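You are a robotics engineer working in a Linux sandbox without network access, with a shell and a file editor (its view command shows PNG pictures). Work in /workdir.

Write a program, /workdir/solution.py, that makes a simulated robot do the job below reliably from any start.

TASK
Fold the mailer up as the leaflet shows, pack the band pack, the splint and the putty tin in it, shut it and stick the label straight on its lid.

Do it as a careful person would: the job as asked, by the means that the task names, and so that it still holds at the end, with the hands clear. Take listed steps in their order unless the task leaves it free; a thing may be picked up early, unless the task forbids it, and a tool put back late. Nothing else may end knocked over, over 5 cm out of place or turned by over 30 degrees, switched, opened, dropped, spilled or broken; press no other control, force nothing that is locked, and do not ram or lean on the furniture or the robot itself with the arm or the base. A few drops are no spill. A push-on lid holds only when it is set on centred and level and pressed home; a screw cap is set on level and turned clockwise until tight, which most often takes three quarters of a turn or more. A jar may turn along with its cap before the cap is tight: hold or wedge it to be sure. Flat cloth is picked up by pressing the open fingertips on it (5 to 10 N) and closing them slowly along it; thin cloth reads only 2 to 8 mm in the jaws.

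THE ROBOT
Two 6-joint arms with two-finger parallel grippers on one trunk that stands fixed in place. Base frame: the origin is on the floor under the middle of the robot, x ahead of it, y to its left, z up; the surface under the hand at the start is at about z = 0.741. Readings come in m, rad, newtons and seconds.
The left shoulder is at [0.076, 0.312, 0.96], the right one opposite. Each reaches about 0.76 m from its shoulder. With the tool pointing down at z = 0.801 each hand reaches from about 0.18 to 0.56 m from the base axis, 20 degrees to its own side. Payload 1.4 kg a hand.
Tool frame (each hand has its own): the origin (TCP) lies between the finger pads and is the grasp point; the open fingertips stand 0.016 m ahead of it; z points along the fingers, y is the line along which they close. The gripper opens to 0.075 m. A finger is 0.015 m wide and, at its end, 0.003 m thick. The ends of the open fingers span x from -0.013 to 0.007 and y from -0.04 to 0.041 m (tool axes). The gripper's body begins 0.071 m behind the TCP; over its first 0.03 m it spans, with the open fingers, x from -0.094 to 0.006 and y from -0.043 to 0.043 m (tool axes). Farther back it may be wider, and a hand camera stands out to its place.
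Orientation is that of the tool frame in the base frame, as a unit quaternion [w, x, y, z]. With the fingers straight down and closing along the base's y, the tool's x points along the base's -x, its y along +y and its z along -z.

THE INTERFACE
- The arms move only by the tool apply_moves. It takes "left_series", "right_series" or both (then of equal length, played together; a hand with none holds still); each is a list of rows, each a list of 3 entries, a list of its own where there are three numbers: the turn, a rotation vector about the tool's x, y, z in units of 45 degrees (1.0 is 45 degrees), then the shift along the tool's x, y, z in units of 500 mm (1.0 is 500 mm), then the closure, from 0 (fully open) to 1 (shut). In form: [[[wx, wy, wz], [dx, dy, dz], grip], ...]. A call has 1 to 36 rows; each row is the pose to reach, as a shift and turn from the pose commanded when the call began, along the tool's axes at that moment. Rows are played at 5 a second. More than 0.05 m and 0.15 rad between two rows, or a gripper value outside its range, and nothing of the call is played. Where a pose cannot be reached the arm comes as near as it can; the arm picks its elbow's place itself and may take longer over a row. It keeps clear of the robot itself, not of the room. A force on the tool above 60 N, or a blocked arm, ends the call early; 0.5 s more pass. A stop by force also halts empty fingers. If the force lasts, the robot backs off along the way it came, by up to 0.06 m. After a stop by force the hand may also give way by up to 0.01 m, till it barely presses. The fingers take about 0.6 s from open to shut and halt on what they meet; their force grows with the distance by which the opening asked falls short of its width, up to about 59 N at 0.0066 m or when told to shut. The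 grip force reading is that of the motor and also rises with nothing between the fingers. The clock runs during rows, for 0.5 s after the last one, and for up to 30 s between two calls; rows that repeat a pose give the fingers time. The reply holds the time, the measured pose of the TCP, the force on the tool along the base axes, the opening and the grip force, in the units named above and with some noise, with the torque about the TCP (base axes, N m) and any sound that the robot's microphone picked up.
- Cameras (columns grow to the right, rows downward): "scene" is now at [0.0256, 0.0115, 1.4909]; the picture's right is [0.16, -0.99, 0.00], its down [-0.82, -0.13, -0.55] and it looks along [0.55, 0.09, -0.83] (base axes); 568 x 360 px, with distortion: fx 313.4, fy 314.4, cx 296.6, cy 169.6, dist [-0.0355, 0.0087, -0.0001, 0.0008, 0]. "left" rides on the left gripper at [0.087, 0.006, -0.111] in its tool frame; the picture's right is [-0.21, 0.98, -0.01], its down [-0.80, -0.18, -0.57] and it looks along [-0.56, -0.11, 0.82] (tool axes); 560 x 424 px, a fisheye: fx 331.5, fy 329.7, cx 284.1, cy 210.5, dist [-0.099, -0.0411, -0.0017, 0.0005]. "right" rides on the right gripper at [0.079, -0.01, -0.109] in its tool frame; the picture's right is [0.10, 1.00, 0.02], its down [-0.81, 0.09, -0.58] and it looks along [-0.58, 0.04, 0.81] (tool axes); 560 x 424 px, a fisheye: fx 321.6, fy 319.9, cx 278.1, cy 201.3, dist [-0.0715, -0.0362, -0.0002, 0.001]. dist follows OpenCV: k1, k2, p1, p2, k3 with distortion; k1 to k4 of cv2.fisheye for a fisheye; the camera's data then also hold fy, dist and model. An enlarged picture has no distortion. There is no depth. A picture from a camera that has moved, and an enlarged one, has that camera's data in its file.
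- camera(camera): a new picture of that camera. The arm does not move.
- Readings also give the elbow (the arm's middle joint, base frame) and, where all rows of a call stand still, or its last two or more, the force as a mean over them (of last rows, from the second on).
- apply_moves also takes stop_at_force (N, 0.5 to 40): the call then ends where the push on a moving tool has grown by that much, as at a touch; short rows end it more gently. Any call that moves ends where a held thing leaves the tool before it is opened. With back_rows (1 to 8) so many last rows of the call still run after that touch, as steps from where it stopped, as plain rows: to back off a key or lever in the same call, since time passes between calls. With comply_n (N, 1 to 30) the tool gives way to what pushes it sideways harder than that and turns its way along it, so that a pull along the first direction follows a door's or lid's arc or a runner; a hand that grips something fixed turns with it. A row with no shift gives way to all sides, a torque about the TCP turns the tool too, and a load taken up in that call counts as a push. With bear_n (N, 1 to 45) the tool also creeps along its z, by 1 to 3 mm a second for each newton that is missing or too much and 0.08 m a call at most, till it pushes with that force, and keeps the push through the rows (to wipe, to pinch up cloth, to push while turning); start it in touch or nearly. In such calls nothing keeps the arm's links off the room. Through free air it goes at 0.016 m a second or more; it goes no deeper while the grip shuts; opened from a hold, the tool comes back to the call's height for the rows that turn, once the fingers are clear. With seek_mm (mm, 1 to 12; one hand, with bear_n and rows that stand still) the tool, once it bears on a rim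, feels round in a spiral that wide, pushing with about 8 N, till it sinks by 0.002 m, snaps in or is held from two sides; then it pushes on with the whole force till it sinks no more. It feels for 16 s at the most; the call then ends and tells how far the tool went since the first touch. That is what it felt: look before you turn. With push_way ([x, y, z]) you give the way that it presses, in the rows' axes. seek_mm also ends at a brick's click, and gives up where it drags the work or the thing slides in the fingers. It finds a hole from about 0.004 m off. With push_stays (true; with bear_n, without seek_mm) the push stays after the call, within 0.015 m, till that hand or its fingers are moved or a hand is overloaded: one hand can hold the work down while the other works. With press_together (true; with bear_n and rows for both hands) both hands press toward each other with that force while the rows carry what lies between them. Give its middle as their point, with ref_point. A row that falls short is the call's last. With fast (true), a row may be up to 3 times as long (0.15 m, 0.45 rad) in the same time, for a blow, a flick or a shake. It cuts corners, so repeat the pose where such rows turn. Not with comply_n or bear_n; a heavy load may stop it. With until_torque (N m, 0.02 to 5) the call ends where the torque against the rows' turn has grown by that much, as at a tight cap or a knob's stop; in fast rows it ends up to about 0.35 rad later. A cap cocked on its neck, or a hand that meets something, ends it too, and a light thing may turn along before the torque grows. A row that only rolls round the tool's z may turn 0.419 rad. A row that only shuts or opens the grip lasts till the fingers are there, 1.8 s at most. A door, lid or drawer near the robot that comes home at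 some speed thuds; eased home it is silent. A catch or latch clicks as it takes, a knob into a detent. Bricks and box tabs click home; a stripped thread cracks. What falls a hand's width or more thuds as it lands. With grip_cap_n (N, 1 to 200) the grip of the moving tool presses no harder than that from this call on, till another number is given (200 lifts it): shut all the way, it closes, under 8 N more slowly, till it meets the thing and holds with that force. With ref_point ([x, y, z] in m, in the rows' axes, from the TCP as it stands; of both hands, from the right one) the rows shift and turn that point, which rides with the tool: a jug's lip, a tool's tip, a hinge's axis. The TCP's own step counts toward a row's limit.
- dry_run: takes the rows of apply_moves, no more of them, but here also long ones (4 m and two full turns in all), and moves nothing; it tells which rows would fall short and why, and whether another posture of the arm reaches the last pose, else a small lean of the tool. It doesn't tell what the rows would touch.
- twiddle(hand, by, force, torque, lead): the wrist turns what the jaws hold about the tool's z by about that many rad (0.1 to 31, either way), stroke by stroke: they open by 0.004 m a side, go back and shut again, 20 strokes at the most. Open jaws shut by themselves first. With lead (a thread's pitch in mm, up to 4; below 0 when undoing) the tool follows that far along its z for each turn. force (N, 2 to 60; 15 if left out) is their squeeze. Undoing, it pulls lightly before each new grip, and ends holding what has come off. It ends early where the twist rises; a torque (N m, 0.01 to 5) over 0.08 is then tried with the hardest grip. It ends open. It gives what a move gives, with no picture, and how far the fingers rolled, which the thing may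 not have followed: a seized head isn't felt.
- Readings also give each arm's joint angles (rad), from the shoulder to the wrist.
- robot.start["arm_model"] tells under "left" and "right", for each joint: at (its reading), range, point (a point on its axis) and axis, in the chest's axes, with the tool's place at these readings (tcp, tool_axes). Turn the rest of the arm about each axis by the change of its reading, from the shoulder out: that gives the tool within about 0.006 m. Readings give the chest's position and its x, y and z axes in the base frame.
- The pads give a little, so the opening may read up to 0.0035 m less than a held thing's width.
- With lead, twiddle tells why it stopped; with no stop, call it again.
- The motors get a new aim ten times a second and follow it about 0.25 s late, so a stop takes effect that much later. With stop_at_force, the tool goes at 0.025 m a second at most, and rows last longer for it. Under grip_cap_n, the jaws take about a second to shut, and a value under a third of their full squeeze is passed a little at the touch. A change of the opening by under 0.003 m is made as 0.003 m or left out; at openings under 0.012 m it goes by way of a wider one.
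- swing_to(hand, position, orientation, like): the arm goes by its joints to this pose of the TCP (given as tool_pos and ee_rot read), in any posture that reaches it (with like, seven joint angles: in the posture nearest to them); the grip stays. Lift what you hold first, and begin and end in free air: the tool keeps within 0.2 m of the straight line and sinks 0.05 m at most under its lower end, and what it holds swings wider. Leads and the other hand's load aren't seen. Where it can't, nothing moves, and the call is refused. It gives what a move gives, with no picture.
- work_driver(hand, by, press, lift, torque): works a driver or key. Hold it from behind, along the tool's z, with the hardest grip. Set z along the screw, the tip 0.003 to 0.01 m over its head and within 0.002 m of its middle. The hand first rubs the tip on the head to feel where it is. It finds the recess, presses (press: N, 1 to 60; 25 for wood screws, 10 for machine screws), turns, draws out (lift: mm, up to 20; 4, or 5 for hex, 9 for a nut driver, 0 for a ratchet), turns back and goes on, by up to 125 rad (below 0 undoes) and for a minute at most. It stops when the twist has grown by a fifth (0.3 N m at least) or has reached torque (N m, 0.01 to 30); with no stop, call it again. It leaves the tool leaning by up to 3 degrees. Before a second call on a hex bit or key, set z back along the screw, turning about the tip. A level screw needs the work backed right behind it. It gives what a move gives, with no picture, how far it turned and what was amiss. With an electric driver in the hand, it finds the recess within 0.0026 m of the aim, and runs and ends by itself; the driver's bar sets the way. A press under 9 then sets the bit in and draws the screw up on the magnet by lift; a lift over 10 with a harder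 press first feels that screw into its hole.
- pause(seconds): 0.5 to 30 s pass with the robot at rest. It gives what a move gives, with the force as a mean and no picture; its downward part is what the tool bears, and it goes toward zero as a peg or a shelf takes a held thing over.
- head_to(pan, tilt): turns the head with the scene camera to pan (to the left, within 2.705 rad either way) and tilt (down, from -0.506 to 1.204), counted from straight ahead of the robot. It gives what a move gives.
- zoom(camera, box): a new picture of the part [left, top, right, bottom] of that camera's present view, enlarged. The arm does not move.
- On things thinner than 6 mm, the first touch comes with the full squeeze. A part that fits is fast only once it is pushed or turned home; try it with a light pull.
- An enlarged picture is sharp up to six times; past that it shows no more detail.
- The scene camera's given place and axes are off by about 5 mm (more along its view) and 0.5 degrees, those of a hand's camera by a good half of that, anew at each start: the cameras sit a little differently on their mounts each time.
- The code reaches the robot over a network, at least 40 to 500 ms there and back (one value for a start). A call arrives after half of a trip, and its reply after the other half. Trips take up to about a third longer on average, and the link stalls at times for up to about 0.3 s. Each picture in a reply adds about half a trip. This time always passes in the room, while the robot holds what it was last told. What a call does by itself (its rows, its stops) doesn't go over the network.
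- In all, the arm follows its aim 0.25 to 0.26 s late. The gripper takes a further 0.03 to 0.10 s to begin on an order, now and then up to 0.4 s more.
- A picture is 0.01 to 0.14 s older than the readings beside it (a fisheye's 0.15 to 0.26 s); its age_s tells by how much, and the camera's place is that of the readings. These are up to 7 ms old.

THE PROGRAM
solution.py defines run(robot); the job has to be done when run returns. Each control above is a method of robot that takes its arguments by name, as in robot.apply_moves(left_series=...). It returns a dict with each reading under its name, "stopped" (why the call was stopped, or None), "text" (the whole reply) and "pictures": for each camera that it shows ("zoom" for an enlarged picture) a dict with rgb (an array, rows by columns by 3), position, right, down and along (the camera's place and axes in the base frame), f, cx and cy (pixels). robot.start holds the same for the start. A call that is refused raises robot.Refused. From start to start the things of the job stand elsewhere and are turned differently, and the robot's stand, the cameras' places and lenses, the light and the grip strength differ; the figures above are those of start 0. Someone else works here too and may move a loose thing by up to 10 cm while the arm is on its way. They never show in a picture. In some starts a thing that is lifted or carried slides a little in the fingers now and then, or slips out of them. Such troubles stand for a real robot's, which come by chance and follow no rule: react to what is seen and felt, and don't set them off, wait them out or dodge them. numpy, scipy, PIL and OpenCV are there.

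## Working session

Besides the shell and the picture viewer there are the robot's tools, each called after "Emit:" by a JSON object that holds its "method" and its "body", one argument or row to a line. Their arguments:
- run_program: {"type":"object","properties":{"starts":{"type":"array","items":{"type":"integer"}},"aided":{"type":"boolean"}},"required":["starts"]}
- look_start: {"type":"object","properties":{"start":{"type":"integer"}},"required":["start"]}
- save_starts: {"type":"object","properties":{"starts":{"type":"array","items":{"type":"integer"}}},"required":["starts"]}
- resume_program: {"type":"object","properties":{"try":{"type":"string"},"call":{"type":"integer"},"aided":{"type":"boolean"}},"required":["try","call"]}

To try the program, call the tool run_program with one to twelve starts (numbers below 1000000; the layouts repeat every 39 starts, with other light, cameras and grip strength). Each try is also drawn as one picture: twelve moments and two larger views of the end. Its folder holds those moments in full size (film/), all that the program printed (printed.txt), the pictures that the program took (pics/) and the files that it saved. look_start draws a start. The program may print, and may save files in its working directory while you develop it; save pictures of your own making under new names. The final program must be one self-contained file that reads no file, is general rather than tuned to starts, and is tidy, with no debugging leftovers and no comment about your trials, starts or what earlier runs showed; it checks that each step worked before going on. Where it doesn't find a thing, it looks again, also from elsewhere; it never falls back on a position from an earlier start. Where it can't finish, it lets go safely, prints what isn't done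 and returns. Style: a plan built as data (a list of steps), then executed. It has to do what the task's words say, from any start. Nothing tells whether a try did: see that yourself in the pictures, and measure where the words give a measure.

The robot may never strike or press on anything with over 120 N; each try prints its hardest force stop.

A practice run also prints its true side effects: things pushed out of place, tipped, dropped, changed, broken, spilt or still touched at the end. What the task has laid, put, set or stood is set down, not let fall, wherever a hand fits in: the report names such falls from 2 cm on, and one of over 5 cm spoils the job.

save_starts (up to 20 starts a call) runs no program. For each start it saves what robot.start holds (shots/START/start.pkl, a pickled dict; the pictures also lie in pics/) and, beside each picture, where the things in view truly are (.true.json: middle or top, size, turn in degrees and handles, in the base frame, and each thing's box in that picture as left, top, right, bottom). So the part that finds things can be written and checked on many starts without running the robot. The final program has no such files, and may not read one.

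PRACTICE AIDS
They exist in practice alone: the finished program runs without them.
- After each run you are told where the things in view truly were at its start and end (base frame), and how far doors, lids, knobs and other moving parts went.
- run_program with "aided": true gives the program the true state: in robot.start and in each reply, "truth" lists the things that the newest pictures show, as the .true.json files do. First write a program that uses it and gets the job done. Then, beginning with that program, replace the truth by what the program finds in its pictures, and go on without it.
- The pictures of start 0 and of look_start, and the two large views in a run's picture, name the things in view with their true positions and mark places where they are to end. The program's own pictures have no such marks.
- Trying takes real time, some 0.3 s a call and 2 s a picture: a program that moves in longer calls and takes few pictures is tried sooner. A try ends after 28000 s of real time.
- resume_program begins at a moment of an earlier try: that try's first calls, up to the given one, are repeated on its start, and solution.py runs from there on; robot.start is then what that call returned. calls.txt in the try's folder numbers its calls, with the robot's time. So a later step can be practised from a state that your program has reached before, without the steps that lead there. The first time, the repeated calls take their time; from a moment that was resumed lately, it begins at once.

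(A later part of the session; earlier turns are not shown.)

View /workdir/tmp/m.jpg

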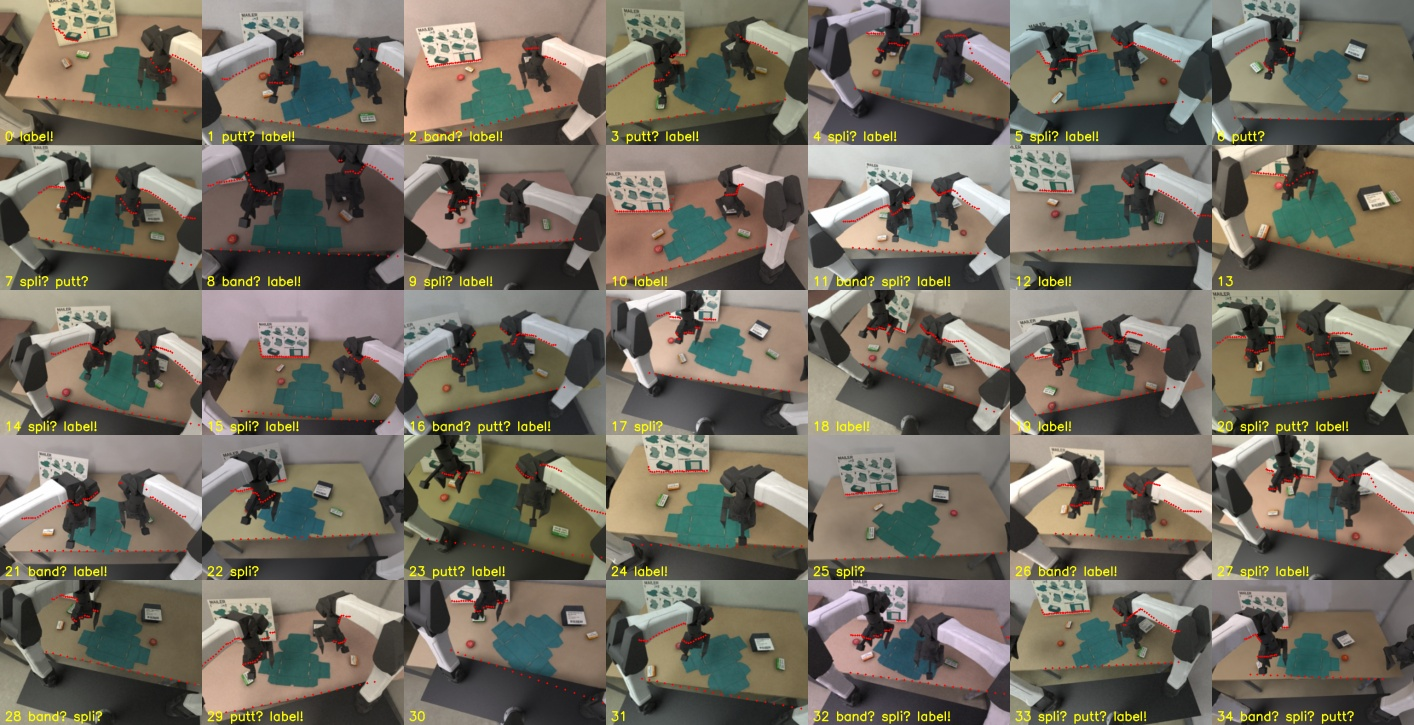

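```bash
cd /workdir && grep -A5 "LOOK front \[158" runs/108_start25/log.txt | cut -c1-130; grep -A5 "LOOK back \[237" runs/108_start25/log.txt | cut -c1-130; echo; grep -A3 "LOOK front \[186" runs/108_start0/log.txt | cut -c1-130; echo; grep -A11 "LOOK slid \[52" runs/108_start12/log.txt | cut -c1-130;  grep -A6 "LOOK back \[259" runs/108_start12/log.txt | cut -c1-130; grep -B1 "LOOK slid" runs/108_start0/log.txt | cut -c1-150
```

```text
LOOK front [158s] M[423, 52, 742] -90 t0 | F=84 Lfe=-5 Rfe=-5
[167s] held z[-3 3 -8]: r tip[48 189 -3] F[-0 -4 19] o0  
[178s]   10/10 lag[-6 4 -1]: l tip[-93 192 40] F[-10 -5 2] o75  
LOOK back [196s] M[424, 50, 742] -90 t0 | F=84 Lfe=-5 Rfe=-5
[204s] held z[-3 3 -8]: r tip[46 187 -3] F[0 -3 18] o0  
[215s]   10/10 lag[-54 7 -5]: l tip[-44 189 44] F[-4 -2 -0] o75  
LOOK back [237s] M[425, 49, 742] -91 t0 | F=84 Lfe=-5 Rfe=-5
[245s] held z[-6 4 -5]: r tip[48 190 -3] F[-1 3 17] o0  
[256s]   10/10 lag[-43 17 17]: l tip[-56 179 22] F[-5 2 -0] o75  
[266s]   10/10 lag[-43 14 17]: l tip[-56 182 23] F[-5 -2 -2] o75  
   MOVED [274s] [-10 -2 1] 0.0 ['look', 'step_back', 'travel', 'let_go', 'move', 'play']
   MOVED [278s] [1 -4 -1] 0.0 ['step', 'look', 'step_back', 'travel', 'follow', 'play']

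LOOK front [186s] M[403, 72, 742] -74 t0 | F=85 Lfe=-7 Rfe=-7
[194s] held z[-3 5 -7]: r tip[44 187 -3] F[1 2 17] o0  
[204s]   10/10 lag[-4 6 1]: l tip[-94 190 37] F[-10 -3 4] o75  
LOOK back [222s] M[403, 72, 742] -74 t0 | F=85 Lfe=-7 Lw=17 Rfe=-7

LOOK slid [52s] M[409, 69, 736] -80 t0 | 
[60s] held z[-5 -0 -7]: r tip[58 8 -3] F[-0 -0 25] o0  
   MOVED [74s] [4 0 0] -1.0 ['raise_front', 'prise', 'play', 'move', 'play']
[74s]   10/10 lag[0 -79 -28]: l tip[30 11 83] F[-1 -0 -2] o75  
   MOVED [87s] [4 0 0] -1.0 ['raise_front', 'prise', 'play', 'move', 'play']
[87s]   10/10 lag[1 -80 -27]: l tip[29 11 82] F[1 1 -1] o75  
LOOK front [98s] M[417, 69, 736] -82 t0 | 
[107s] held z[-5 -0 -8]: r tip[60 4 -5] F[1 1 26] o0  
   MOVED [120s] [10 -1 0] -3.0 ['raise_front', 'prise', 'play', 'move', 'play']
[120s]   10/10 lag[10 -7 6]: l tip[20 -61 49] F[-3 -13 2] o75  
LOOK front [136s] M[427, 68, 736] -85 t0 | F=17
[144s] held z[-5 -0 -8]: r tip[24 21 -5] F[-1 1 23] o0  
LOOK back [259s] M[427, 69, 736] -86 t0 | B~54 F=86 Lfe=-9 Lw=18 Rfe=-9 lid~8
[268s] held z[-6 4 -6]: r tip[139 -23 -3] F[-1 0 23] o0  
[278s]   6/6 lag[2 -8 -8]: l tip[-27 10 52] F[-1 4 5] o0  
   MOVED [299s] [-10 -2 12] 1.0 ['look', 'step_back', 'travel', 'let_go', 'move', 'play']
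   MOVED [303s] [14 -47 -9] 2.0 ['step', 'look', 'step_back', 'travel', 'follow', 'play']
LOOK back [303s] M[431, 20, 739] -83 t2 | B~88 F~86 Lbe=-10 Lfe=-9 Lw=17 Rfe=-9 Ro=4
   MOVED [311s] [-2 -2 -3] 1.0 ['fold_ear', 'hold', 'bear_down', 'move', 'play']
[85s]   9/9 lag[1 0 -1][-1 -1 1]: l tip[-312 -127 26] F[1 0 -1] o0 r tip[137 102 26] F[1 -1 -1] o0  
LOOK slid [92s] M[401, 78, 742] -64 t0 | 
--
[105s]   9/9 lag[-1 2 -0][-5 0 1]: l tip[-164 -7 25] F[1 0 -1] o0 r tip[152 -158 24] F[0 2 -0] o0  
LOOK slid [111s] M[403, 72, 742] -74 t0 | 
```

```bash
cd /workdir && cat > src/look.py <<'E'


# ---------------------------------------------------------------- looking

HEAD_POSES = ((0.05, 1.0), (0.5, 0.9), (-0.45, 0.9))


class Eyes:
    """The head camera, with what is known of the error in its given pose."""

    def __init__(self, rig):
        self.rig, self.correction, self.head, self.whole = rig, np.eye(4), None, None

    def corrected(self, reply, camera):
        view = View(self.rig.note(reply)["pictures"][camera])
        view.pose = view.given @ self.correction
        return view

    def turn(self, head):
        if head != self.head:
            self.head = head
            self.rig.note(self.rig.robot.head_to(pan=head[0], tilt=head[1]))
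            self.rig.wait()
            self.overview()

    def overview(self):
        self.whole = self.corrected(self.rig.robot.camera(camera="scene"), "scene")
        return self.whole

    def close_up(self, point, half_width, half_height):
        """An enlarged view that shows so many metres round a point."""
        whole = self.whole
        half = np.minimum(whole.focal * (half_width, half_height) / apply(inverse(whole.pose), point)[2], whole.size / 2 - 1)
        middle = np.clip(whole.project(point), half, whole.size - half)
        box = [int(v) for v in (*(middle - half), *(middle + half))]
        return self.corrected(self.rig.robot.zoom(camera="scene", box=box), "zoom")

    def search(self, what, find):
        """Calls find() with the head turned this way and that till it gives something."""
        for head in HEAD_POSES:
            self.turn(head)
            with contextlib.suppress(Trouble):
                if (found := find()) is not None:
                    return found
        raise Trouble(f"the {what} is not to be seen")


def find_blank(bench):
    """Finds the flat blank, and by its known shape the table's height and the head camera's tilt."""
    eyes = bench.eyes

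    def find():
        eyes.correction = np.eye(4)
        fit = MailerFit(eyes.overview(), bench.mailer[2, 3])
        guess = fit.unpack(fit.locate(fit.state(bench.mailer, bench.angles), range(0, 360, 10)))[0]
        view = eyes.close_up(apply(guess, HUB), 0.33, 0.26)
        x, agree = fit_outline(view, greenness(view.rgb),
                               lambda x: apply(about(view.given[:3, 3], (-x[4], -x[5], 0)) @ level(*x[:4]), BLANK_OUTLINE),
                               np.array([*guess[:3, 3], yaw_of(guess), 0, 0]), np.array([0.02, 0.02, 0.015, 0.05, 0.01, 0.01]),
                               (14, 8, 5, 3, 2))
        return (x, view) if agree.mean() > 0.7 else None

    x, view = eyes.search("mailer", find)
    bench.mailer = level(*x[:4])
    eyes.correction = inverse(view.given) @ about(view.given[:3, 3], (x[4], x[5], 0)) @ view.given
    eyes.whole.pose = eyes.whole.given @ eyes.correction
    bench.edge, bench.table_hue = near_edge(eyes.whole, bench.mailer), table_hue(eyes.whole, x[2])


def find_mailer(bench):
    """Measures the mailer's place and creases."""
    eyes, height = bench.eyes, bench.mailer[2, 3]
    guesses = [bench.seen] + [bench.angles] * (bench.angles != bench.seen)

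    def find():
        mailer = bench.mailer
        for turns in ((-30, -15, 0, 15, 30), range(0, 360, 15)):
            fit = MailerFit(eyes.close_up(apply(mailer, HUB), 0.33, 0.26), height, bench.locked_creases())
            mailer, angles, cover = fit.track(mailer, guesses, turns)
            if cover > 0.86:
                return mailer, angles
            whole = MailerFit(eyes.overview(), height)
            mailer = whole.unpack(whole.locate(whole.state(mailer, bench.seen), [0]))[0]
        return (mailer, angles) if cover > 0.75 else None

    bench.mailer, bench.seen = eyes.search("mailer", find)
    bench.angles = dict(bench.seen)


def find_item(bench, name):
    eyes, height = bench.eyes, bench.mailer[2, 3]

    def spots():
        if name in bench.items:
            yield bench.items[name].place[:3, 3]
        yield spot_item(eyes.overview(), name, height)
        for y in (0.33, -0.33):
            yield spot_item(eyes.close_up(np.array([0.45, y, height]), 0.37, 0.3), name, height)

    def find():
        for spot in spots():
            if spot is not None:
                view = eyes.close_up(spot, 0.13, 0.1)
                spot = spot_item(view, name, height, 300)
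            if spot is not None and view.inside(view.project(spot), 100):
                on_card = panel_at(apply(inverse(bench.mailer), spot)) == 0
                if item := fit_item(view, name, spot, height + CARD * on_card, bench.table_hue):
                    return item
        return None

    item = bench.items[name] = eyes.search(name, find)
    bench.things[name] = box_points(item.place, item.size)


def find_label(bench):
    def find():
        guess = spot_label(bench.eyes.overview(), bench.mailer[2, 3], bench.table_hue)
        return None if guess is None else fit_label(bench.eyes.close_up(guess[:3, 3], 0.12, 0.1), guess)

    bench.label = bench.eyes.search("label", find)
    bench.things["feeder"] = box_points(bench.label @ FEEDER_FOOT, FEEDER)


def survey(bench, attempt):
    """Finds all that is on the table."""
    bench.step_back()
    find_blank(bench)
    find_label(bench)
    for name in ITEMS:
        find_item(bench, name)
    bench.eyes.turn(HEAD_POSES[0])
    bench.things["leaflet"] = standing_things(bench.eyes.whole, bench.mailer[2, 3],
                                              [*bench.things.values(), apply(bench.mailer, RIM)])


def viewpoints(bench, hand, count):
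    """Tool poses, as unlike as can be, from which a hand's camera sees the flat blank."""
    looks = TURNS @ bench.arms[hand].mount[:3, 2]
    turns, looks = TURNS[looks[:, 2] < -0.65], looks[looks[:, 2] < -0.65]
    T = pose(turns, apply(bench.mailer, HUB / 2) + 0.12 * looks / looks[:, 2:] + bench.random.normal(0, 0.025, looks.shape) * (1, 1, 0.5))
    q, reach = solve_arm(hand, T)
    usable = (reach > 0.12) & (T[:, 2, 2] < -0.45) & (bench.room(hand).clearance(T, 0) > 0.035)
    if usable.sum() < count:
        raise Trouble(f"the {hand} hand cannot get over the blank")
    T, q = T[usable], q[usable]
    chosen = [np.argmin(np.linalg.norm(q - solve_arm(hand, PARKED[hand])[0], axis=1))]
    while len(chosen) < count:
        chosen.append(np.argmax(np.linalg.norm(q[:, None] - q[chosen], axis=2).min(1)))
    return T[chosen[:1] + sorted(chosen[1:], key=lambda k: q[k, 5])]


def camera_over_blank(view, mailer):
    """The true pose of a hand's camera that sees the flat blank, or None."""
    teal, red, outline = tealness(view.rgb), view.rgb[..., 0], apply(mailer, BLANK_OUTLINE)
    table = greenness(view.rgb) < -0.1 * red - 3
    if table.mean() < 0.02:
        return None
    fingers = cv2.erode(((teal < 0.3) & (red < 0.5 * np.median(red[table]))).astype(np.uint8), np.ones((5, 5)))
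    hidden = np.where(cv2.dilate(fingers, np.ones((11, 11))) > 0, np.float32(np.nan), np.float32(0))
    flanks, teal = outline[0] + np.multiply.outer((-7, 7), outline[1] - outline[0]), teal + hidden
    turns = np.stack(np.meshgrid(*[np.linspace(-8, 8, 9) * DEG] * 3), -1).reshape(-1, 3)
    view.pose = max(view.pose @ pose(rot(turns)), key=lambda T: np.nansum(-np.diff(sample(teal, view.project(flanks, T)), axis=0)))
    place, agreeing = fit_camera(view, greenness(view.rgb) + hidden, outline, (0.04, 0.015), (24, 16, 10, 6, 4, 3))
    return place if agreeing > 110 else None


def calibrate(bench, attempt, hand):
    """Learns how a hand's true pose differs from the read one, from its camera's views of the flat blank."""
    arm, mailer, seen = bench.arms[hand], bench.mailer, []

    def misses(x):
        q, cameras = (np.array(part) for part in zip(*seen))
        errors = Arm.USUAL + x * Arm.SPREAD
        off = inverse(cameras @ inverse(arm.camera_mount(errors))) @ arm.true_at(q, gravity_torques(hand, q), errors)
        return np.concatenate([off[:, :3, 3].ravel() / 0.0008, rotvec(off[:, :3, :3]).ravel() / 0.004, x])

    arm.errors = Arm.USUAL
    for T in viewpoints(bench, hand, 10):
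        bench.travel(hand, T, 0)
        bench.rig.wait()
        view = View(bench.rig.note(bench.rig.robot.camera(camera=hand))["pictures"][hand])
        view.pose = arm.at @ arm.camera_mount()
        if (camera := camera_over_blank(view, mailer)) is not None:
            seen.append((solve_arm(hand, arm.read)[0], camera))
            fit = least_squares(misses, np.zeros(len(Arm.USUAL)), loss="soft_l1", f_scale=2)
            arm.errors = Arm.USUAL + fit.x * Arm.SPREAD
    bench.step_back()
    find_mailer(bench)
    arm.known = len(seen) >= 7 and np.percentile(np.abs(fit.fun), 85) < 2.5 + attempt and gap(mailer, bench.mailer)[0] < 2 * MM
E
python3 - <<'E'
import re
def sub(f,*pairs):
    s=open('/workdir/src/'+f).read()
    for a,b in zip(pairs[::2],pairs[1::2]):
        assert a in s,(f,a);s=s.replace(a,b)
    open('/workdir/src/'+f,'w').write(s)
open('/workdir/tools/ed.py','w').write('''def sub(f,*pairs):
    f='/workdir/'+(f if '/' in f else 'src/'+f);s=open(f).read()
    for a,b in zip(pairs[::2],pairs[1::2]):
        assert a in s,(f,a);s=s.replace(a,b)
    open(f,'w').write(s)
''')
sub('sight.py','''    def __init__(self, view, height):
        self.view, self.height, self.contrast = view, height, greenness(view.rgb)
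        teal = tealness(view.rgb)
        self.card = (blobs(closed(teal > 0.5, 7), 2000) or [None])[0]
        if self.card is None:
            raise Trouble("the mailer is not in sight")
''','''    def __init__(self, view, height, locked=None):
        self.view, self.height, self.contrast, self.locked = view, height, greenness(view.rgb), locked or {}
        teal = tealness(view.rgb)
        parts = blobs(closed(teal > 0.5, 7), 1200)
        if not parts:
            raise Trouble("the mailer is not in sight")
        self.card = binary_fill_holes(parts[0])
''',"return level(x[0], x[1], self.height, x[2]), angles","return level(x[0], x[1], self.height, x[2]), {**angles, **self.locked}",
"def track(self, mailer, *guesses, turns=(-30, -15, 0, 15, 30)):","def track(self, mailer, guesses, turns):",
'''            y = x
            if {"back", "lid"} & set(doubtful):
                y = self.scan(self.scan(y, ["back"], 1.5), ["lid"], 2)
''','''            y, doubtful = x, set(doubtful) - set(self.locked)
            if {"back", "lid"} & doubtful:
                y = self.scan(y if self.locked else self.scan(y, ["back"], 1.5), ["lid"], 2)
''',"& set(doubtful):\n                    y = self.scan(y, [name, f","& doubtful:\n                    y = self.scan(y, [name, f",
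'''        states = np.tile(x, (len(grid), 1))
''','''        grid = grid[(grid[:, -1] < 135) | (grid[:, 0] > 78)]
        states = np.tile(x, (len(grid), 1))
''','"""The best state with any angles of one or two creases."""','"""The best state with any angle of a crease, or of a side wall\'s two: it stays rolled up only when upright."""')
sub('core.py','from scipy.optimize','from scipy.ndimage import binary_fill_holes\nfrom scipy.optimize','from dataclasses import dataclass, field, replace\n','from collections import Counter\nfrom dataclasses import dataclass, field, replace\nfrom typing import Callable\n')
sub('blank.py','CARD = 3 * MM\n','CARD = 3 * MM\nHUB = np.array([0, 58, 0]) * MM  # the middle of the flat blank\n','return places\n\n\n\n','return places\n\n\n')
sub('survey.py','def spot_item(view, name, height):','def spot_item(view, name, height, least=12):','& near_by, 5), 12)','& near_by, 5), least)',
'''    strange = ((np.hypot(off[..., 0], off[..., 1]) > 0.13) | (off[..., 2] > 0.38) | (off[..., 2] < -0.9)) & (hidden == 0)
    mask = sample(closed(strange, 5)''','''    lines = cv2.morphologyEx(off[..., 2].astype(np.float32), cv2.MORPH_GRADIENT, np.ones((3, 3))) > 0.17
    strange = ((np.hypot(off[..., 0], off[..., 1]) > 0.15) | (off[..., 2] > 0.45) | lines) & (hidden == 0)
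    mask = sample(closed(strange, 11)''')
sub('motion.py','[0.04] * 3 + [0.008] * 3 + [0.007] * 3','[0.04] * 3 + [0.011] * 3 + [0.009] * 3','''        self.errors = self.USUAL.copy()
''','''        self.errors, self.known = self.USUAL, False
        self.load = 0.0  # radius of what it carries
''','''    def __init__(self, hand, table, points, other):
        self.hand, self.table, self.points, self.other = hand, table, points, other
''','''    def __init__(self, hand, table, points, other, load=0.0):
        self.hand, self.table, self.points, self.other, self.load = hand, table, points, other, load
''','''                                            nearest(arm[some, :6], arm_radii[:6], self.points)])
''','''                                            nearest(arm[some, :6], arm_radii[:6], self.points)])
        if self.load and len(self.points) and not touching:
            gaps = np.minimum(gaps, nearest(T[:, None, :3, 3], self.load, self.points))
''','''            series = {}
''','''            series, before = {}, {hand: dict(vars(self.arms[hand])) for hand in rows}
''','''            reply = self.note(self.robot.apply_moves(**series, **options))
''','''            try:
                reply = self.note(self.robot.apply_moves(**series, **options))
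            except self.robot.Refused as refusal:
                for hand in rows:
                    vars(self.arms[hand]).update(before[hand])
                raise Trouble(f"a move was refused: {refusal}") from refusal
''')
sub('work.py','''        self.rig, self.arms = rig, rig.arms
        self.mailer = None
        self.angles = {name: 0.0 for name in PANELS}
        self.things = {}
        self.items = {}
        self.label = None
        self.holds = {}
        self.clamps = set()
        self.random = np.random.default_rng(0)
''','''        self.rig, self.arms, self.eyes = rig, rig.arms, Eyes(rig)
        self.mailer = level(0.4, 0, ROUGH_TABLE_HEIGHT, 0)
        self.seen = {name: 0.0 for name in PANELS}  # the creases as they were last measured
        self.angles = dict(self.seen)  # and as they should be by now
        self.edge = self.table_hue = self.label = None
        self.things, self.items = {}, {}  # points to keep clear of; the things to pack
        self.holds, self.clamps = {}, set()
        self.achieved = set()  # what was heard or checked and is not looked at again
        self.random = np.random.default_rng(0)
        self.whim = np.zeros((3, 3))  # a liking for other postures, after a failure

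    def inland(self, points):
        """How far points are behind the table's near edge."""
        return points[..., 0] - self.edge[0] - self.edge[1] * points[..., 1]

    def locked_creases(self):
        return {name: angle for hand in HANDS if f"{hand} side" in self.achieved
                for name, angle in zip(side_panels(hand), (89.6, 80, 99, 89.5, 89.5))}
''','BRACE = np','ROUGH_TABLE_HEIGHT = 0.741\nBRACE = np',
"whole_arm(arm.hand, *(other or ([arm.at, arm.aim], arm.closure))))","whole_arm(arm.hand, *(other or ([arm.at, arm.aim], arm.closure))), self.arms[hand].load)",
'''    def plan(self, hand, *choices, alone=True):
        """The best of several lists of stops, as a stroke. Alone: the other arm will be out of the way."""
        found, trouble = [], None
        for stops in choices:
            other = (PARKED[OTHER[hand]], 1.0) if alone else None
''','''    def plan(self, hand, *choices):
        """The best of several lists of stops, as a stroke. The other arm is taken to be out of the way."""
        found, trouble, other = [], None, (PARKED[OTHER[hand]], 1.0)
        for stops in choices:
            stops = [replace(stop, costs=stop.costs + np.sum(stop.poses[:, :3, :3] * self.whim, (1, 2))) for stop in stops]
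''',"like = near(2, (-0.4 * SIDE[hand], 0.2, -1), 60)","like = near(2, (-0.25 * SIDE[hand], 0.15, -1), 45)",
"def hold(self, spots, *strokes, press=22, height=3):","def hold(self, spots, *strokes, press=16, height=3):",
'''                self.travel(hand, PARKED[hand])
''','''                self.travel(hand, PARKED[hand])

    def recover(self):
        """After trouble: takes the force off both hands, opens them a little, draws them back and parks them."""
        self.holds, self.clamps = {}, set()
        for _ in range(3):
            with contextlib.suppress(Trouble):
                for hand, arm in self.arms.items():
                    if gap(arm.at, PARKED[hand])[0] > 0.03:
                        self.rig.come_to_rest(hand)
                        arm.load, loose = 0.0, closure_for(min(75, arm.opening / MM + 14 * (arm.opening > 1.5 * MM)))
                        self.rig.grip(hand, loose, grip_cap_n=200)
                        ways = arm.at @ pose(None, self.random.normal(0, 0.015, (40, 3))) @ DRAWN_BACK
                        ways = pose(None, 0.015 * EZ) @ ways
                        self.rig.move({hand: [ways[np.argmax(self.room(hand).clearance(ways, loose))]]})
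                return self.step_back()
''')
sub('fold.py','''def raise_back(bench, attempt):
    hand, angles = "left", bench.angles
    s = SIDE[hand]
    if angles["back"] > 40:
        stroke = bench.plan(hand, back_pressing(hand, angles["back"], 149))
        bench.hold([(-s * 120, -15), (-s * 135, -15)], stroke)
        bend_over(bench, bench.begin(stroke))
    elif angles[f"{hand} wing"] > 8:
        stroke = bench.plan(hand, back_lifting(hand))
        bench.hold([(-s * 55, 0), (-s * 72, 5), (-s * 120, 0)], stroke, press=25)
        bend_over(bench, bench.begin(stroke), 5)
    else:
        prise(bench, hand, f"{hand} wing", (s * 92.2, 192), s * EX, 53.5, 35, 2.7, [(-s * 45, 195), (-s * 45, 175)], attempt)


def raise_front(bench, attempt):
    hand, now = "left", bench.angles["front"]
    s = SIDE[hand]
    if now > 8:
        stroke = bench.plan(hand, *(front_turning(s * 32, now, 149, lean) for lean in LEANS))
        bench.hold([(-s * x, 25) for x in (20, 40, 60, 120)], stroke)
        bend_over(bench, bench.begin(stroke))
    else:
        prise(bench, hand, "front", (-s * 26, -61.5), -EY, 63, 45, 4.2, [(-s * x, 10) for x in (56, 64, 72, 82)], attempt, -s * 42)
''','''def prise_front(bench, attempt):
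    prise(bench, "left", "front", (26, -61.5), -EY, 63, 45, 4.2, [(x, 10) for x in (56, 64, 72, 82)], attempt, 42)


def raise_front(bench, attempt):
    stroke = bench.plan("left", *(front_turning(-32, bench.angles["front"], 149, lean) for lean in LEANS))
    bench.hold([(x, 25) for x in (20, 40, 60, 120)], stroke, press=20)
    bend_over(bench, bench.begin(stroke))


def prise_wing(bench, attempt):
    prise(bench, "left", "left wing", (-92.2, 192), -EX, 53.5, 35, 2.7, [(45, 195), (45, 175)], attempt)


def lift_back(bench, attempt):
    stroke = bench.plan("left", back_lifting("left"))
    bench.hold([(55, 0), (72, 5), (120, 0)], stroke, press=20)
    bend_over(bench, bench.begin(stroke), 5)


def raise_back(bench, attempt):
    stroke = bench.plan("left", back_pressing("left", bench.angles["back"], 149))
    bench.hold([(120, -15), (135, -15)], stroke)
    bend_over(bench, bench.begin(stroke))
''','''def raise_side(bench, attempt, hand):
    s, angles = SIDE[hand], bench.angles
    spots = [(-s * x, 0) for x in (25, 45)]
    if angles[f"{hand} top"] + angles[f"{hand} inner"] > 8:
        stroke = bench.plan(hand, *(side_raising(hand, angles, lean) for lean in LEANS))
        bench.hold(spots, stroke, press=18)
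        bend_over(bench, bench.begin(stroke), 5)
    else:
        prise(bench, hand, f"{hand} inner", (s * 170, 0), s * EX, 63.7, 52, 2.4, spots, attempt)
''','''def prise_side(bench, attempt, hand):
    s = SIDE[hand]
    prise(bench, hand, f"{hand} inner", (s * 170, 0), s * EX, 63.7, 52, 2.4, [(-s * x, 0) for x in (25, 45)], attempt)


def raise_side(bench, attempt, hand):
    stroke = bench.plan(hand, *(side_raising(hand, bench.angles, lean) for lean in LEANS))
    bench.hold([(-SIDE[hand] * x, 0) for x in (25, 45)], stroke, press=18)
    bend_over(bench, bench.begin(stroke), 5)
''','angles[f"{hand} top"] + angles[inner]])','rolled(angles, hand)])',
'''    outer, rolled = angles[f"{hand} outer"], angles[f"{hand} top"] + angles[f"{hand} inner"]
    way = [(outer, rolled), *np.linspace((outer + 10, rolled + 10), (86, rolled + 25), 5), (88, 70)]''','''    outer, roll = angles[f"{hand} outer"], rolled(angles, hand)
    way = [(outer, roll), *np.linspace((outer + 10, roll + 10), (86, roll + 25), 5), (88, 70)]''',
'''        if caught:
            return
''','''        if caught:
            bench.angles[panel] = top / 2
            return
''',
'''    bench.angles.update(side_angles(hand, *((90, 180) if "click" in bench.rig.heard else (52, 105))))
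''','''    bench.angles.update(side_angles(hand, *((90, 180) if "click" in bench.rig.heard else (52, 105))))
    if "click" in bench.rig.heard:
        bench.step_back()
        find_mailer(bench)
        if bench.angles[f"{hand} outer"] > 82:
            bench.achieved.add(f"{hand} side")
''','''def roll_side(bench, attempt, hand, presses=()):
    """Rolls the inner wall into the box and presses on its ridge with these forces, till its tabs click."""
''','''def roll_side(bench, attempt, hand, presses=()):
    """Rolls the inner wall into the box and presses on its ridge with these forces, till its tabs click."""
    stand_walls(bench)
''')
s=open('/workdir/src/fold.py').read()
s=s[:s.index('def stand_walls')].rstrip()+'\n'
s=s.replace('def roll_side(','''def stand_walls(bench):
    """Draws sagging front and back walls upright by their ears, which else stand too high for the side walls."""
    sagging = [wall for wall in ("front", "back") if bench.angles[wall] < 84.5 and not bench.locked_creases()]
    for wall in sagging:
        stroke = bench.plan("right", ear_pressing(f"right {wall} ear", bench.angles))
        bench.play(bench.begin(stroke)[:-2])
        bench.rig.wait(3)
        bench.play(stroke[-2:])
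        bench.angles[wall] = 86
    if sagging:
        bench.step_back()
        find_mailer(bench)


def roll_side(''')
open('/workdir/src/fold.py','w').write(s)
E
```

```text
(no output)
```

```bash
cd /workdir && wc -l src/*.py exp/dev.py exp/stored.py && cat b.sh f.sh l.sh && cat src/look.py
```

```text
    71 src/blank.py
   258 src/core.py
   297 src/fold.py
    57 src/label.py
   189 src/look.py
   405 src/motion.py
   104 src/pack.py
    97 src/shut.py
   236 src/sight.py
    56 src/slide.py
   162 src/survey.py
   224 src/work.py
   149 exp/dev.py
     1 exp/stored.py
  2306 total
cd /workdir; cat src/core.py src/blank.py src/sight.py src/survey.py src/motion.py src/work.py src/slide.py src/fold.py src/pack.py src/shut.py src/label.py exp/stored.py exp/dev.py exp/$1.py > solution.py; python3 -m py_compile solution.py
cd /workdir; sh b.sh $1 && N=9000 python3 tools/fake.py ${2:-12} 2>&1 | grep -E "why|plan|Trouble|Error|cpu|, in " | cut -c1-330 | tail -n ${T:-12}
cd /workdir; d=$(ls -d runs/* | tail -1); cut -c1-${W:-220} $d/log.txt | tail -n ${N:-200}; python3 tools/mont.py tmp/m.jpg ${1:-3} ${2:-1} $(ls $d/pics/*zoom.png | tail -n ${3:-12}) 2>/dev/null


# ---------------------------------------------------------------- looking

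HEAD_POSES = ((0.05, 1.0), (0.5, 0.9), (-0.45, 0.9))


class Eyes:
    """The head camera, with what is known of the error in its given pose."""

    def __init__(self, rig):
        self.rig, self.correction, self.head, self.whole = rig, np.eye(4), None, None

    def corrected(self, reply, camera):
        view = View(self.rig.note(reply)["pictures"][camera])
        view.pose = view.given @ self.correction
        return view

    def turn(self, head):
        if head != self.head:
            self.head = head
            self.rig.note(self.rig.robot.head_to(pan=head[0], tilt=head[1]))
            self.rig.wait()
            self.overview()

    def overview(self):
        self.whole = self.corrected(self.rig.robot.camera(camera="scene"), "scene")
        return self.whole

    def close_up(self, point, half_width, half_height):
        """An enlarged view that shows so many metres round a point."""
        whole = self.whole
        half = np.minimum(whole.focal * (half_width, half_height) / apply(inverse(whole.pose), point)[2], whole.size / 2 - 1)
        middle = np.clip(whole.project(point), half, whole.size - half)
        box = [int(v) for v in (*(middle - half), *(middle + half))]
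        return self.corrected(self.rig.robot.zoom(camera="scene", box=box), "zoom")

    def search(self, what, find):
        """Calls find() with the head turned this way and that till it gives something."""
        for head in HEAD_POSES:
            self.turn(head)
            with contextlib.suppress(Trouble):
                if (found := find()) is not None:
                    return found
        raise Trouble(f"the {what} is not to be seen")


def find_blank(bench):
    """Finds the flat blank, and by its known shape the table's height and the head camera's tilt."""
    eyes = bench.eyes

    def find():
        eyes.correction = np.eye(4)
        fit = MailerFit(eyes.overview(), bench.mailer[2, 3])
        guess = fit.unpack(fit.locate(fit.state(bench.mailer, bench.angles), range(0, 360, 10)))[0]
        view = eyes.close_up(apply(guess, HUB), 0.33, 0.26)
        x, agree = fit_outline(view, greenness(view.rgb),
                               lambda x: apply(about(view.given[:3, 3], (-x[4], -x[5], 0)) @ level(*x[:4]), BLANK_OUTLINE),
                               np.array([*guess[:3, 3], yaw_of(guess), 0, 0]), np.array([0.02, 0.02, 0.015, 0.05, 0.01, 0.01]),
                               (14, 8, 5, 3, 2))
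        return (x, view) if agree.mean() > 0.7 else None

    x, view = eyes.search("mailer", find)
    bench.mailer = level(*x[:4])
    eyes.correction = inverse(view.given) @ about(view.given[:3, 3], (x[4], x[5], 0)) @ view.given
    eyes.whole.pose = eyes.whole.given @ eyes.correction
    bench.edge, bench.table_hue = near_edge(eyes.whole, bench.mailer), table_hue(eyes.whole, x[2])


def find_mailer(bench):
    """Measures the mailer's place and creases."""
    eyes, height = bench.eyes, bench.mailer[2, 3]
    guesses = [bench.seen] + [bench.angles] * (bench.angles != bench.seen)

    def find():
        mailer = bench.mailer
        for turns in ((-30, -15, 0, 15, 30), range(0, 360, 15)):
            fit = MailerFit(eyes.close_up(apply(mailer, HUB), 0.33, 0.26), height, bench.locked_creases())
            mailer, angles, cover = fit.track(mailer, guesses, turns)
            if cover > 0.86:
                return mailer, angles
            whole = MailerFit(eyes.overview(), height)
            mailer = whole.unpack(whole.locate(whole.state(mailer, bench.seen), [0]))[0]
        return (mailer, angles) if cover > 0.75 else None

    bench.mailer, bench.seen = eyes.search("mailer", find)
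    bench.angles = dict(bench.seen)


def find_item(bench, name):
    eyes, height = bench.eyes, bench.mailer[2, 3]

    def spots():
        if name in bench.items:
            yield bench.items[name].place[:3, 3]
        yield spot_item(eyes.overview(), name, height)
        for y in (0.33, -0.33):
            yield spot_item(eyes.close_up(np.array([0.45, y, height]), 0.37, 0.3), name, height)

    def find():
        for spot in spots():
            if spot is not None:
                view = eyes.close_up(spot, 0.13, 0.1)
                spot = spot_item(view, name, height, 300)
            if spot is not None and view.inside(view.project(spot), 100):
                on_card = panel_at(apply(inverse(bench.mailer), spot)) == 0
                if item := fit_item(view, name, spot, height + CARD * on_card, bench.table_hue):
                    return item
        return None

    item = bench.items[name] = eyes.search(name, find)
    bench.things[name] = box_points(item.place, item.size)


def find_label(bench):
    def find():
        guess = spot_label(bench.eyes.overview(), bench.mailer[2, 3], bench.table_hue)
        return None if guess is None else fit_label(bench.eyes.close_up(guess[:3, 3], 0.12, 0.1), guess)

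    bench.label = bench.eyes.search("label", find)
    bench.things["feeder"] = box_points(bench.label @ FEEDER_FOOT, FEEDER)


def survey(bench, attempt):
    """Finds all that is on the table."""
    bench.step_back()
    find_blank(bench)
    find_label(bench)
    for name in ITEMS:
        find_item(bench, name)
    bench.eyes.turn(HEAD_POSES[0])
    bench.things["leaflet"] = standing_things(bench.eyes.whole, bench.mailer[2, 3],
                                              [*bench.things.values(), apply(bench.mailer, RIM)])


def viewpoints(bench, hand, count):
    """Tool poses, as unlike as can be, from which a hand's camera sees the flat blank."""
    looks = TURNS @ bench.arms[hand].mount[:3, 2]
    turns, looks = TURNS[looks[:, 2] < -0.65], looks[looks[:, 2] < -0.65]
    T = pose(turns, apply(bench.mailer, HUB / 2) + 0.12 * looks / looks[:, 2:] + bench.random.normal(0, 0.025, looks.shape) * (1, 1, 0.5))
    q, reach = solve_arm(hand, T)
    usable = (reach > 0.12) & (T[:, 2, 2] < -0.45) & (bench.room(hand).clearance(T, 0) > 0.035)
    if usable.sum() < count:
        raise Trouble(f"the {hand} hand cannot get over the blank")
    T, q = T[usable], q[usable]
    chosen = [np.argmin(np.linalg.norm(q - solve_arm(hand, PARKED[hand])[0], axis=1))]
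    while len(chosen) < count:
        chosen.append(np.argmax(np.linalg.norm(q[:, None] - q[chosen], axis=2).min(1)))
    return T[chosen[:1] + sorted(chosen[1:], key=lambda k: q[k, 5])]


def camera_over_blank(view, mailer):
    """The true pose of a hand's camera that sees the flat blank, or None."""
    teal, red, outline = tealness(view.rgb), view.rgb[..., 0], apply(mailer, BLANK_OUTLINE)
    table = greenness(view.rgb) < -0.1 * red - 3
    if table.mean() < 0.02:
        return None
    fingers = cv2.erode(((teal < 0.3) & (red < 0.5 * np.median(red[table]))).astype(np.uint8), np.ones((5, 5)))
    hidden = np.where(cv2.dilate(fingers, np.ones((11, 11))) > 0, np.float32(np.nan), np.float32(0))
    flanks, teal = outline[0] + np.multiply.outer((-7, 7), outline[1] - outline[0]), teal + hidden
    turns = np.stack(np.meshgrid(*[np.linspace(-8, 8, 9) * DEG] * 3), -1).reshape(-1, 3)
    view.pose = max(view.pose @ pose(rot(turns)), key=lambda T: np.nansum(-np.diff(sample(teal, view.project(flanks, T)), axis=0)))
    place, agreeing = fit_camera(view, greenness(view.rgb) + hidden, outline, (0.04, 0.015), (24, 16, 10, 6, 4, 3))
    return place if agreeing > 110 else None


def calibrate(bench, attempt, hand):
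    """Learns how a hand's true pose differs from the read one, from its camera's views of the flat blank."""
    arm, mailer, seen = bench.arms[hand], bench.mailer, []

    def misses(x):
        q, cameras = (np.array(part) for part in zip(*seen))
        errors = Arm.USUAL + x * Arm.SPREAD
        off = inverse(cameras @ inverse(arm.camera_mount(errors))) @ arm.true_at(q, gravity_torques(hand, q), errors)
        return np.concatenate([off[:, :3, 3].ravel() / 0.0008, rotvec(off[:, :3, :3]).ravel() / 0.004, x])

    arm.errors = Arm.USUAL
    for T in viewpoints(bench, hand, 10):
        bench.travel(hand, T, 0)
        bench.rig.wait()
        view = View(bench.rig.note(bench.rig.robot.camera(camera=hand))["pictures"][hand])
        view.pose = arm.at @ arm.camera_mount()
        if (camera := camera_over_blank(view, mailer)) is not None:
            seen.append((solve_arm(hand, arm.read)[0], camera))
            fit = least_squares(misses, np.zeros(len(Arm.USUAL)), loss="soft_l1", f_scale=2)
            arm.errors = Arm.USUAL + fit.x * Arm.SPREAD
    bench.step_back()
    find_mailer(bench)
    arm.known = len(seen) >= 7 and np.percentile(np.abs(fit.fun), 85) < 2.5 + attempt and gap(mailer, bench.mailer)[0] < 2 * MM
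```

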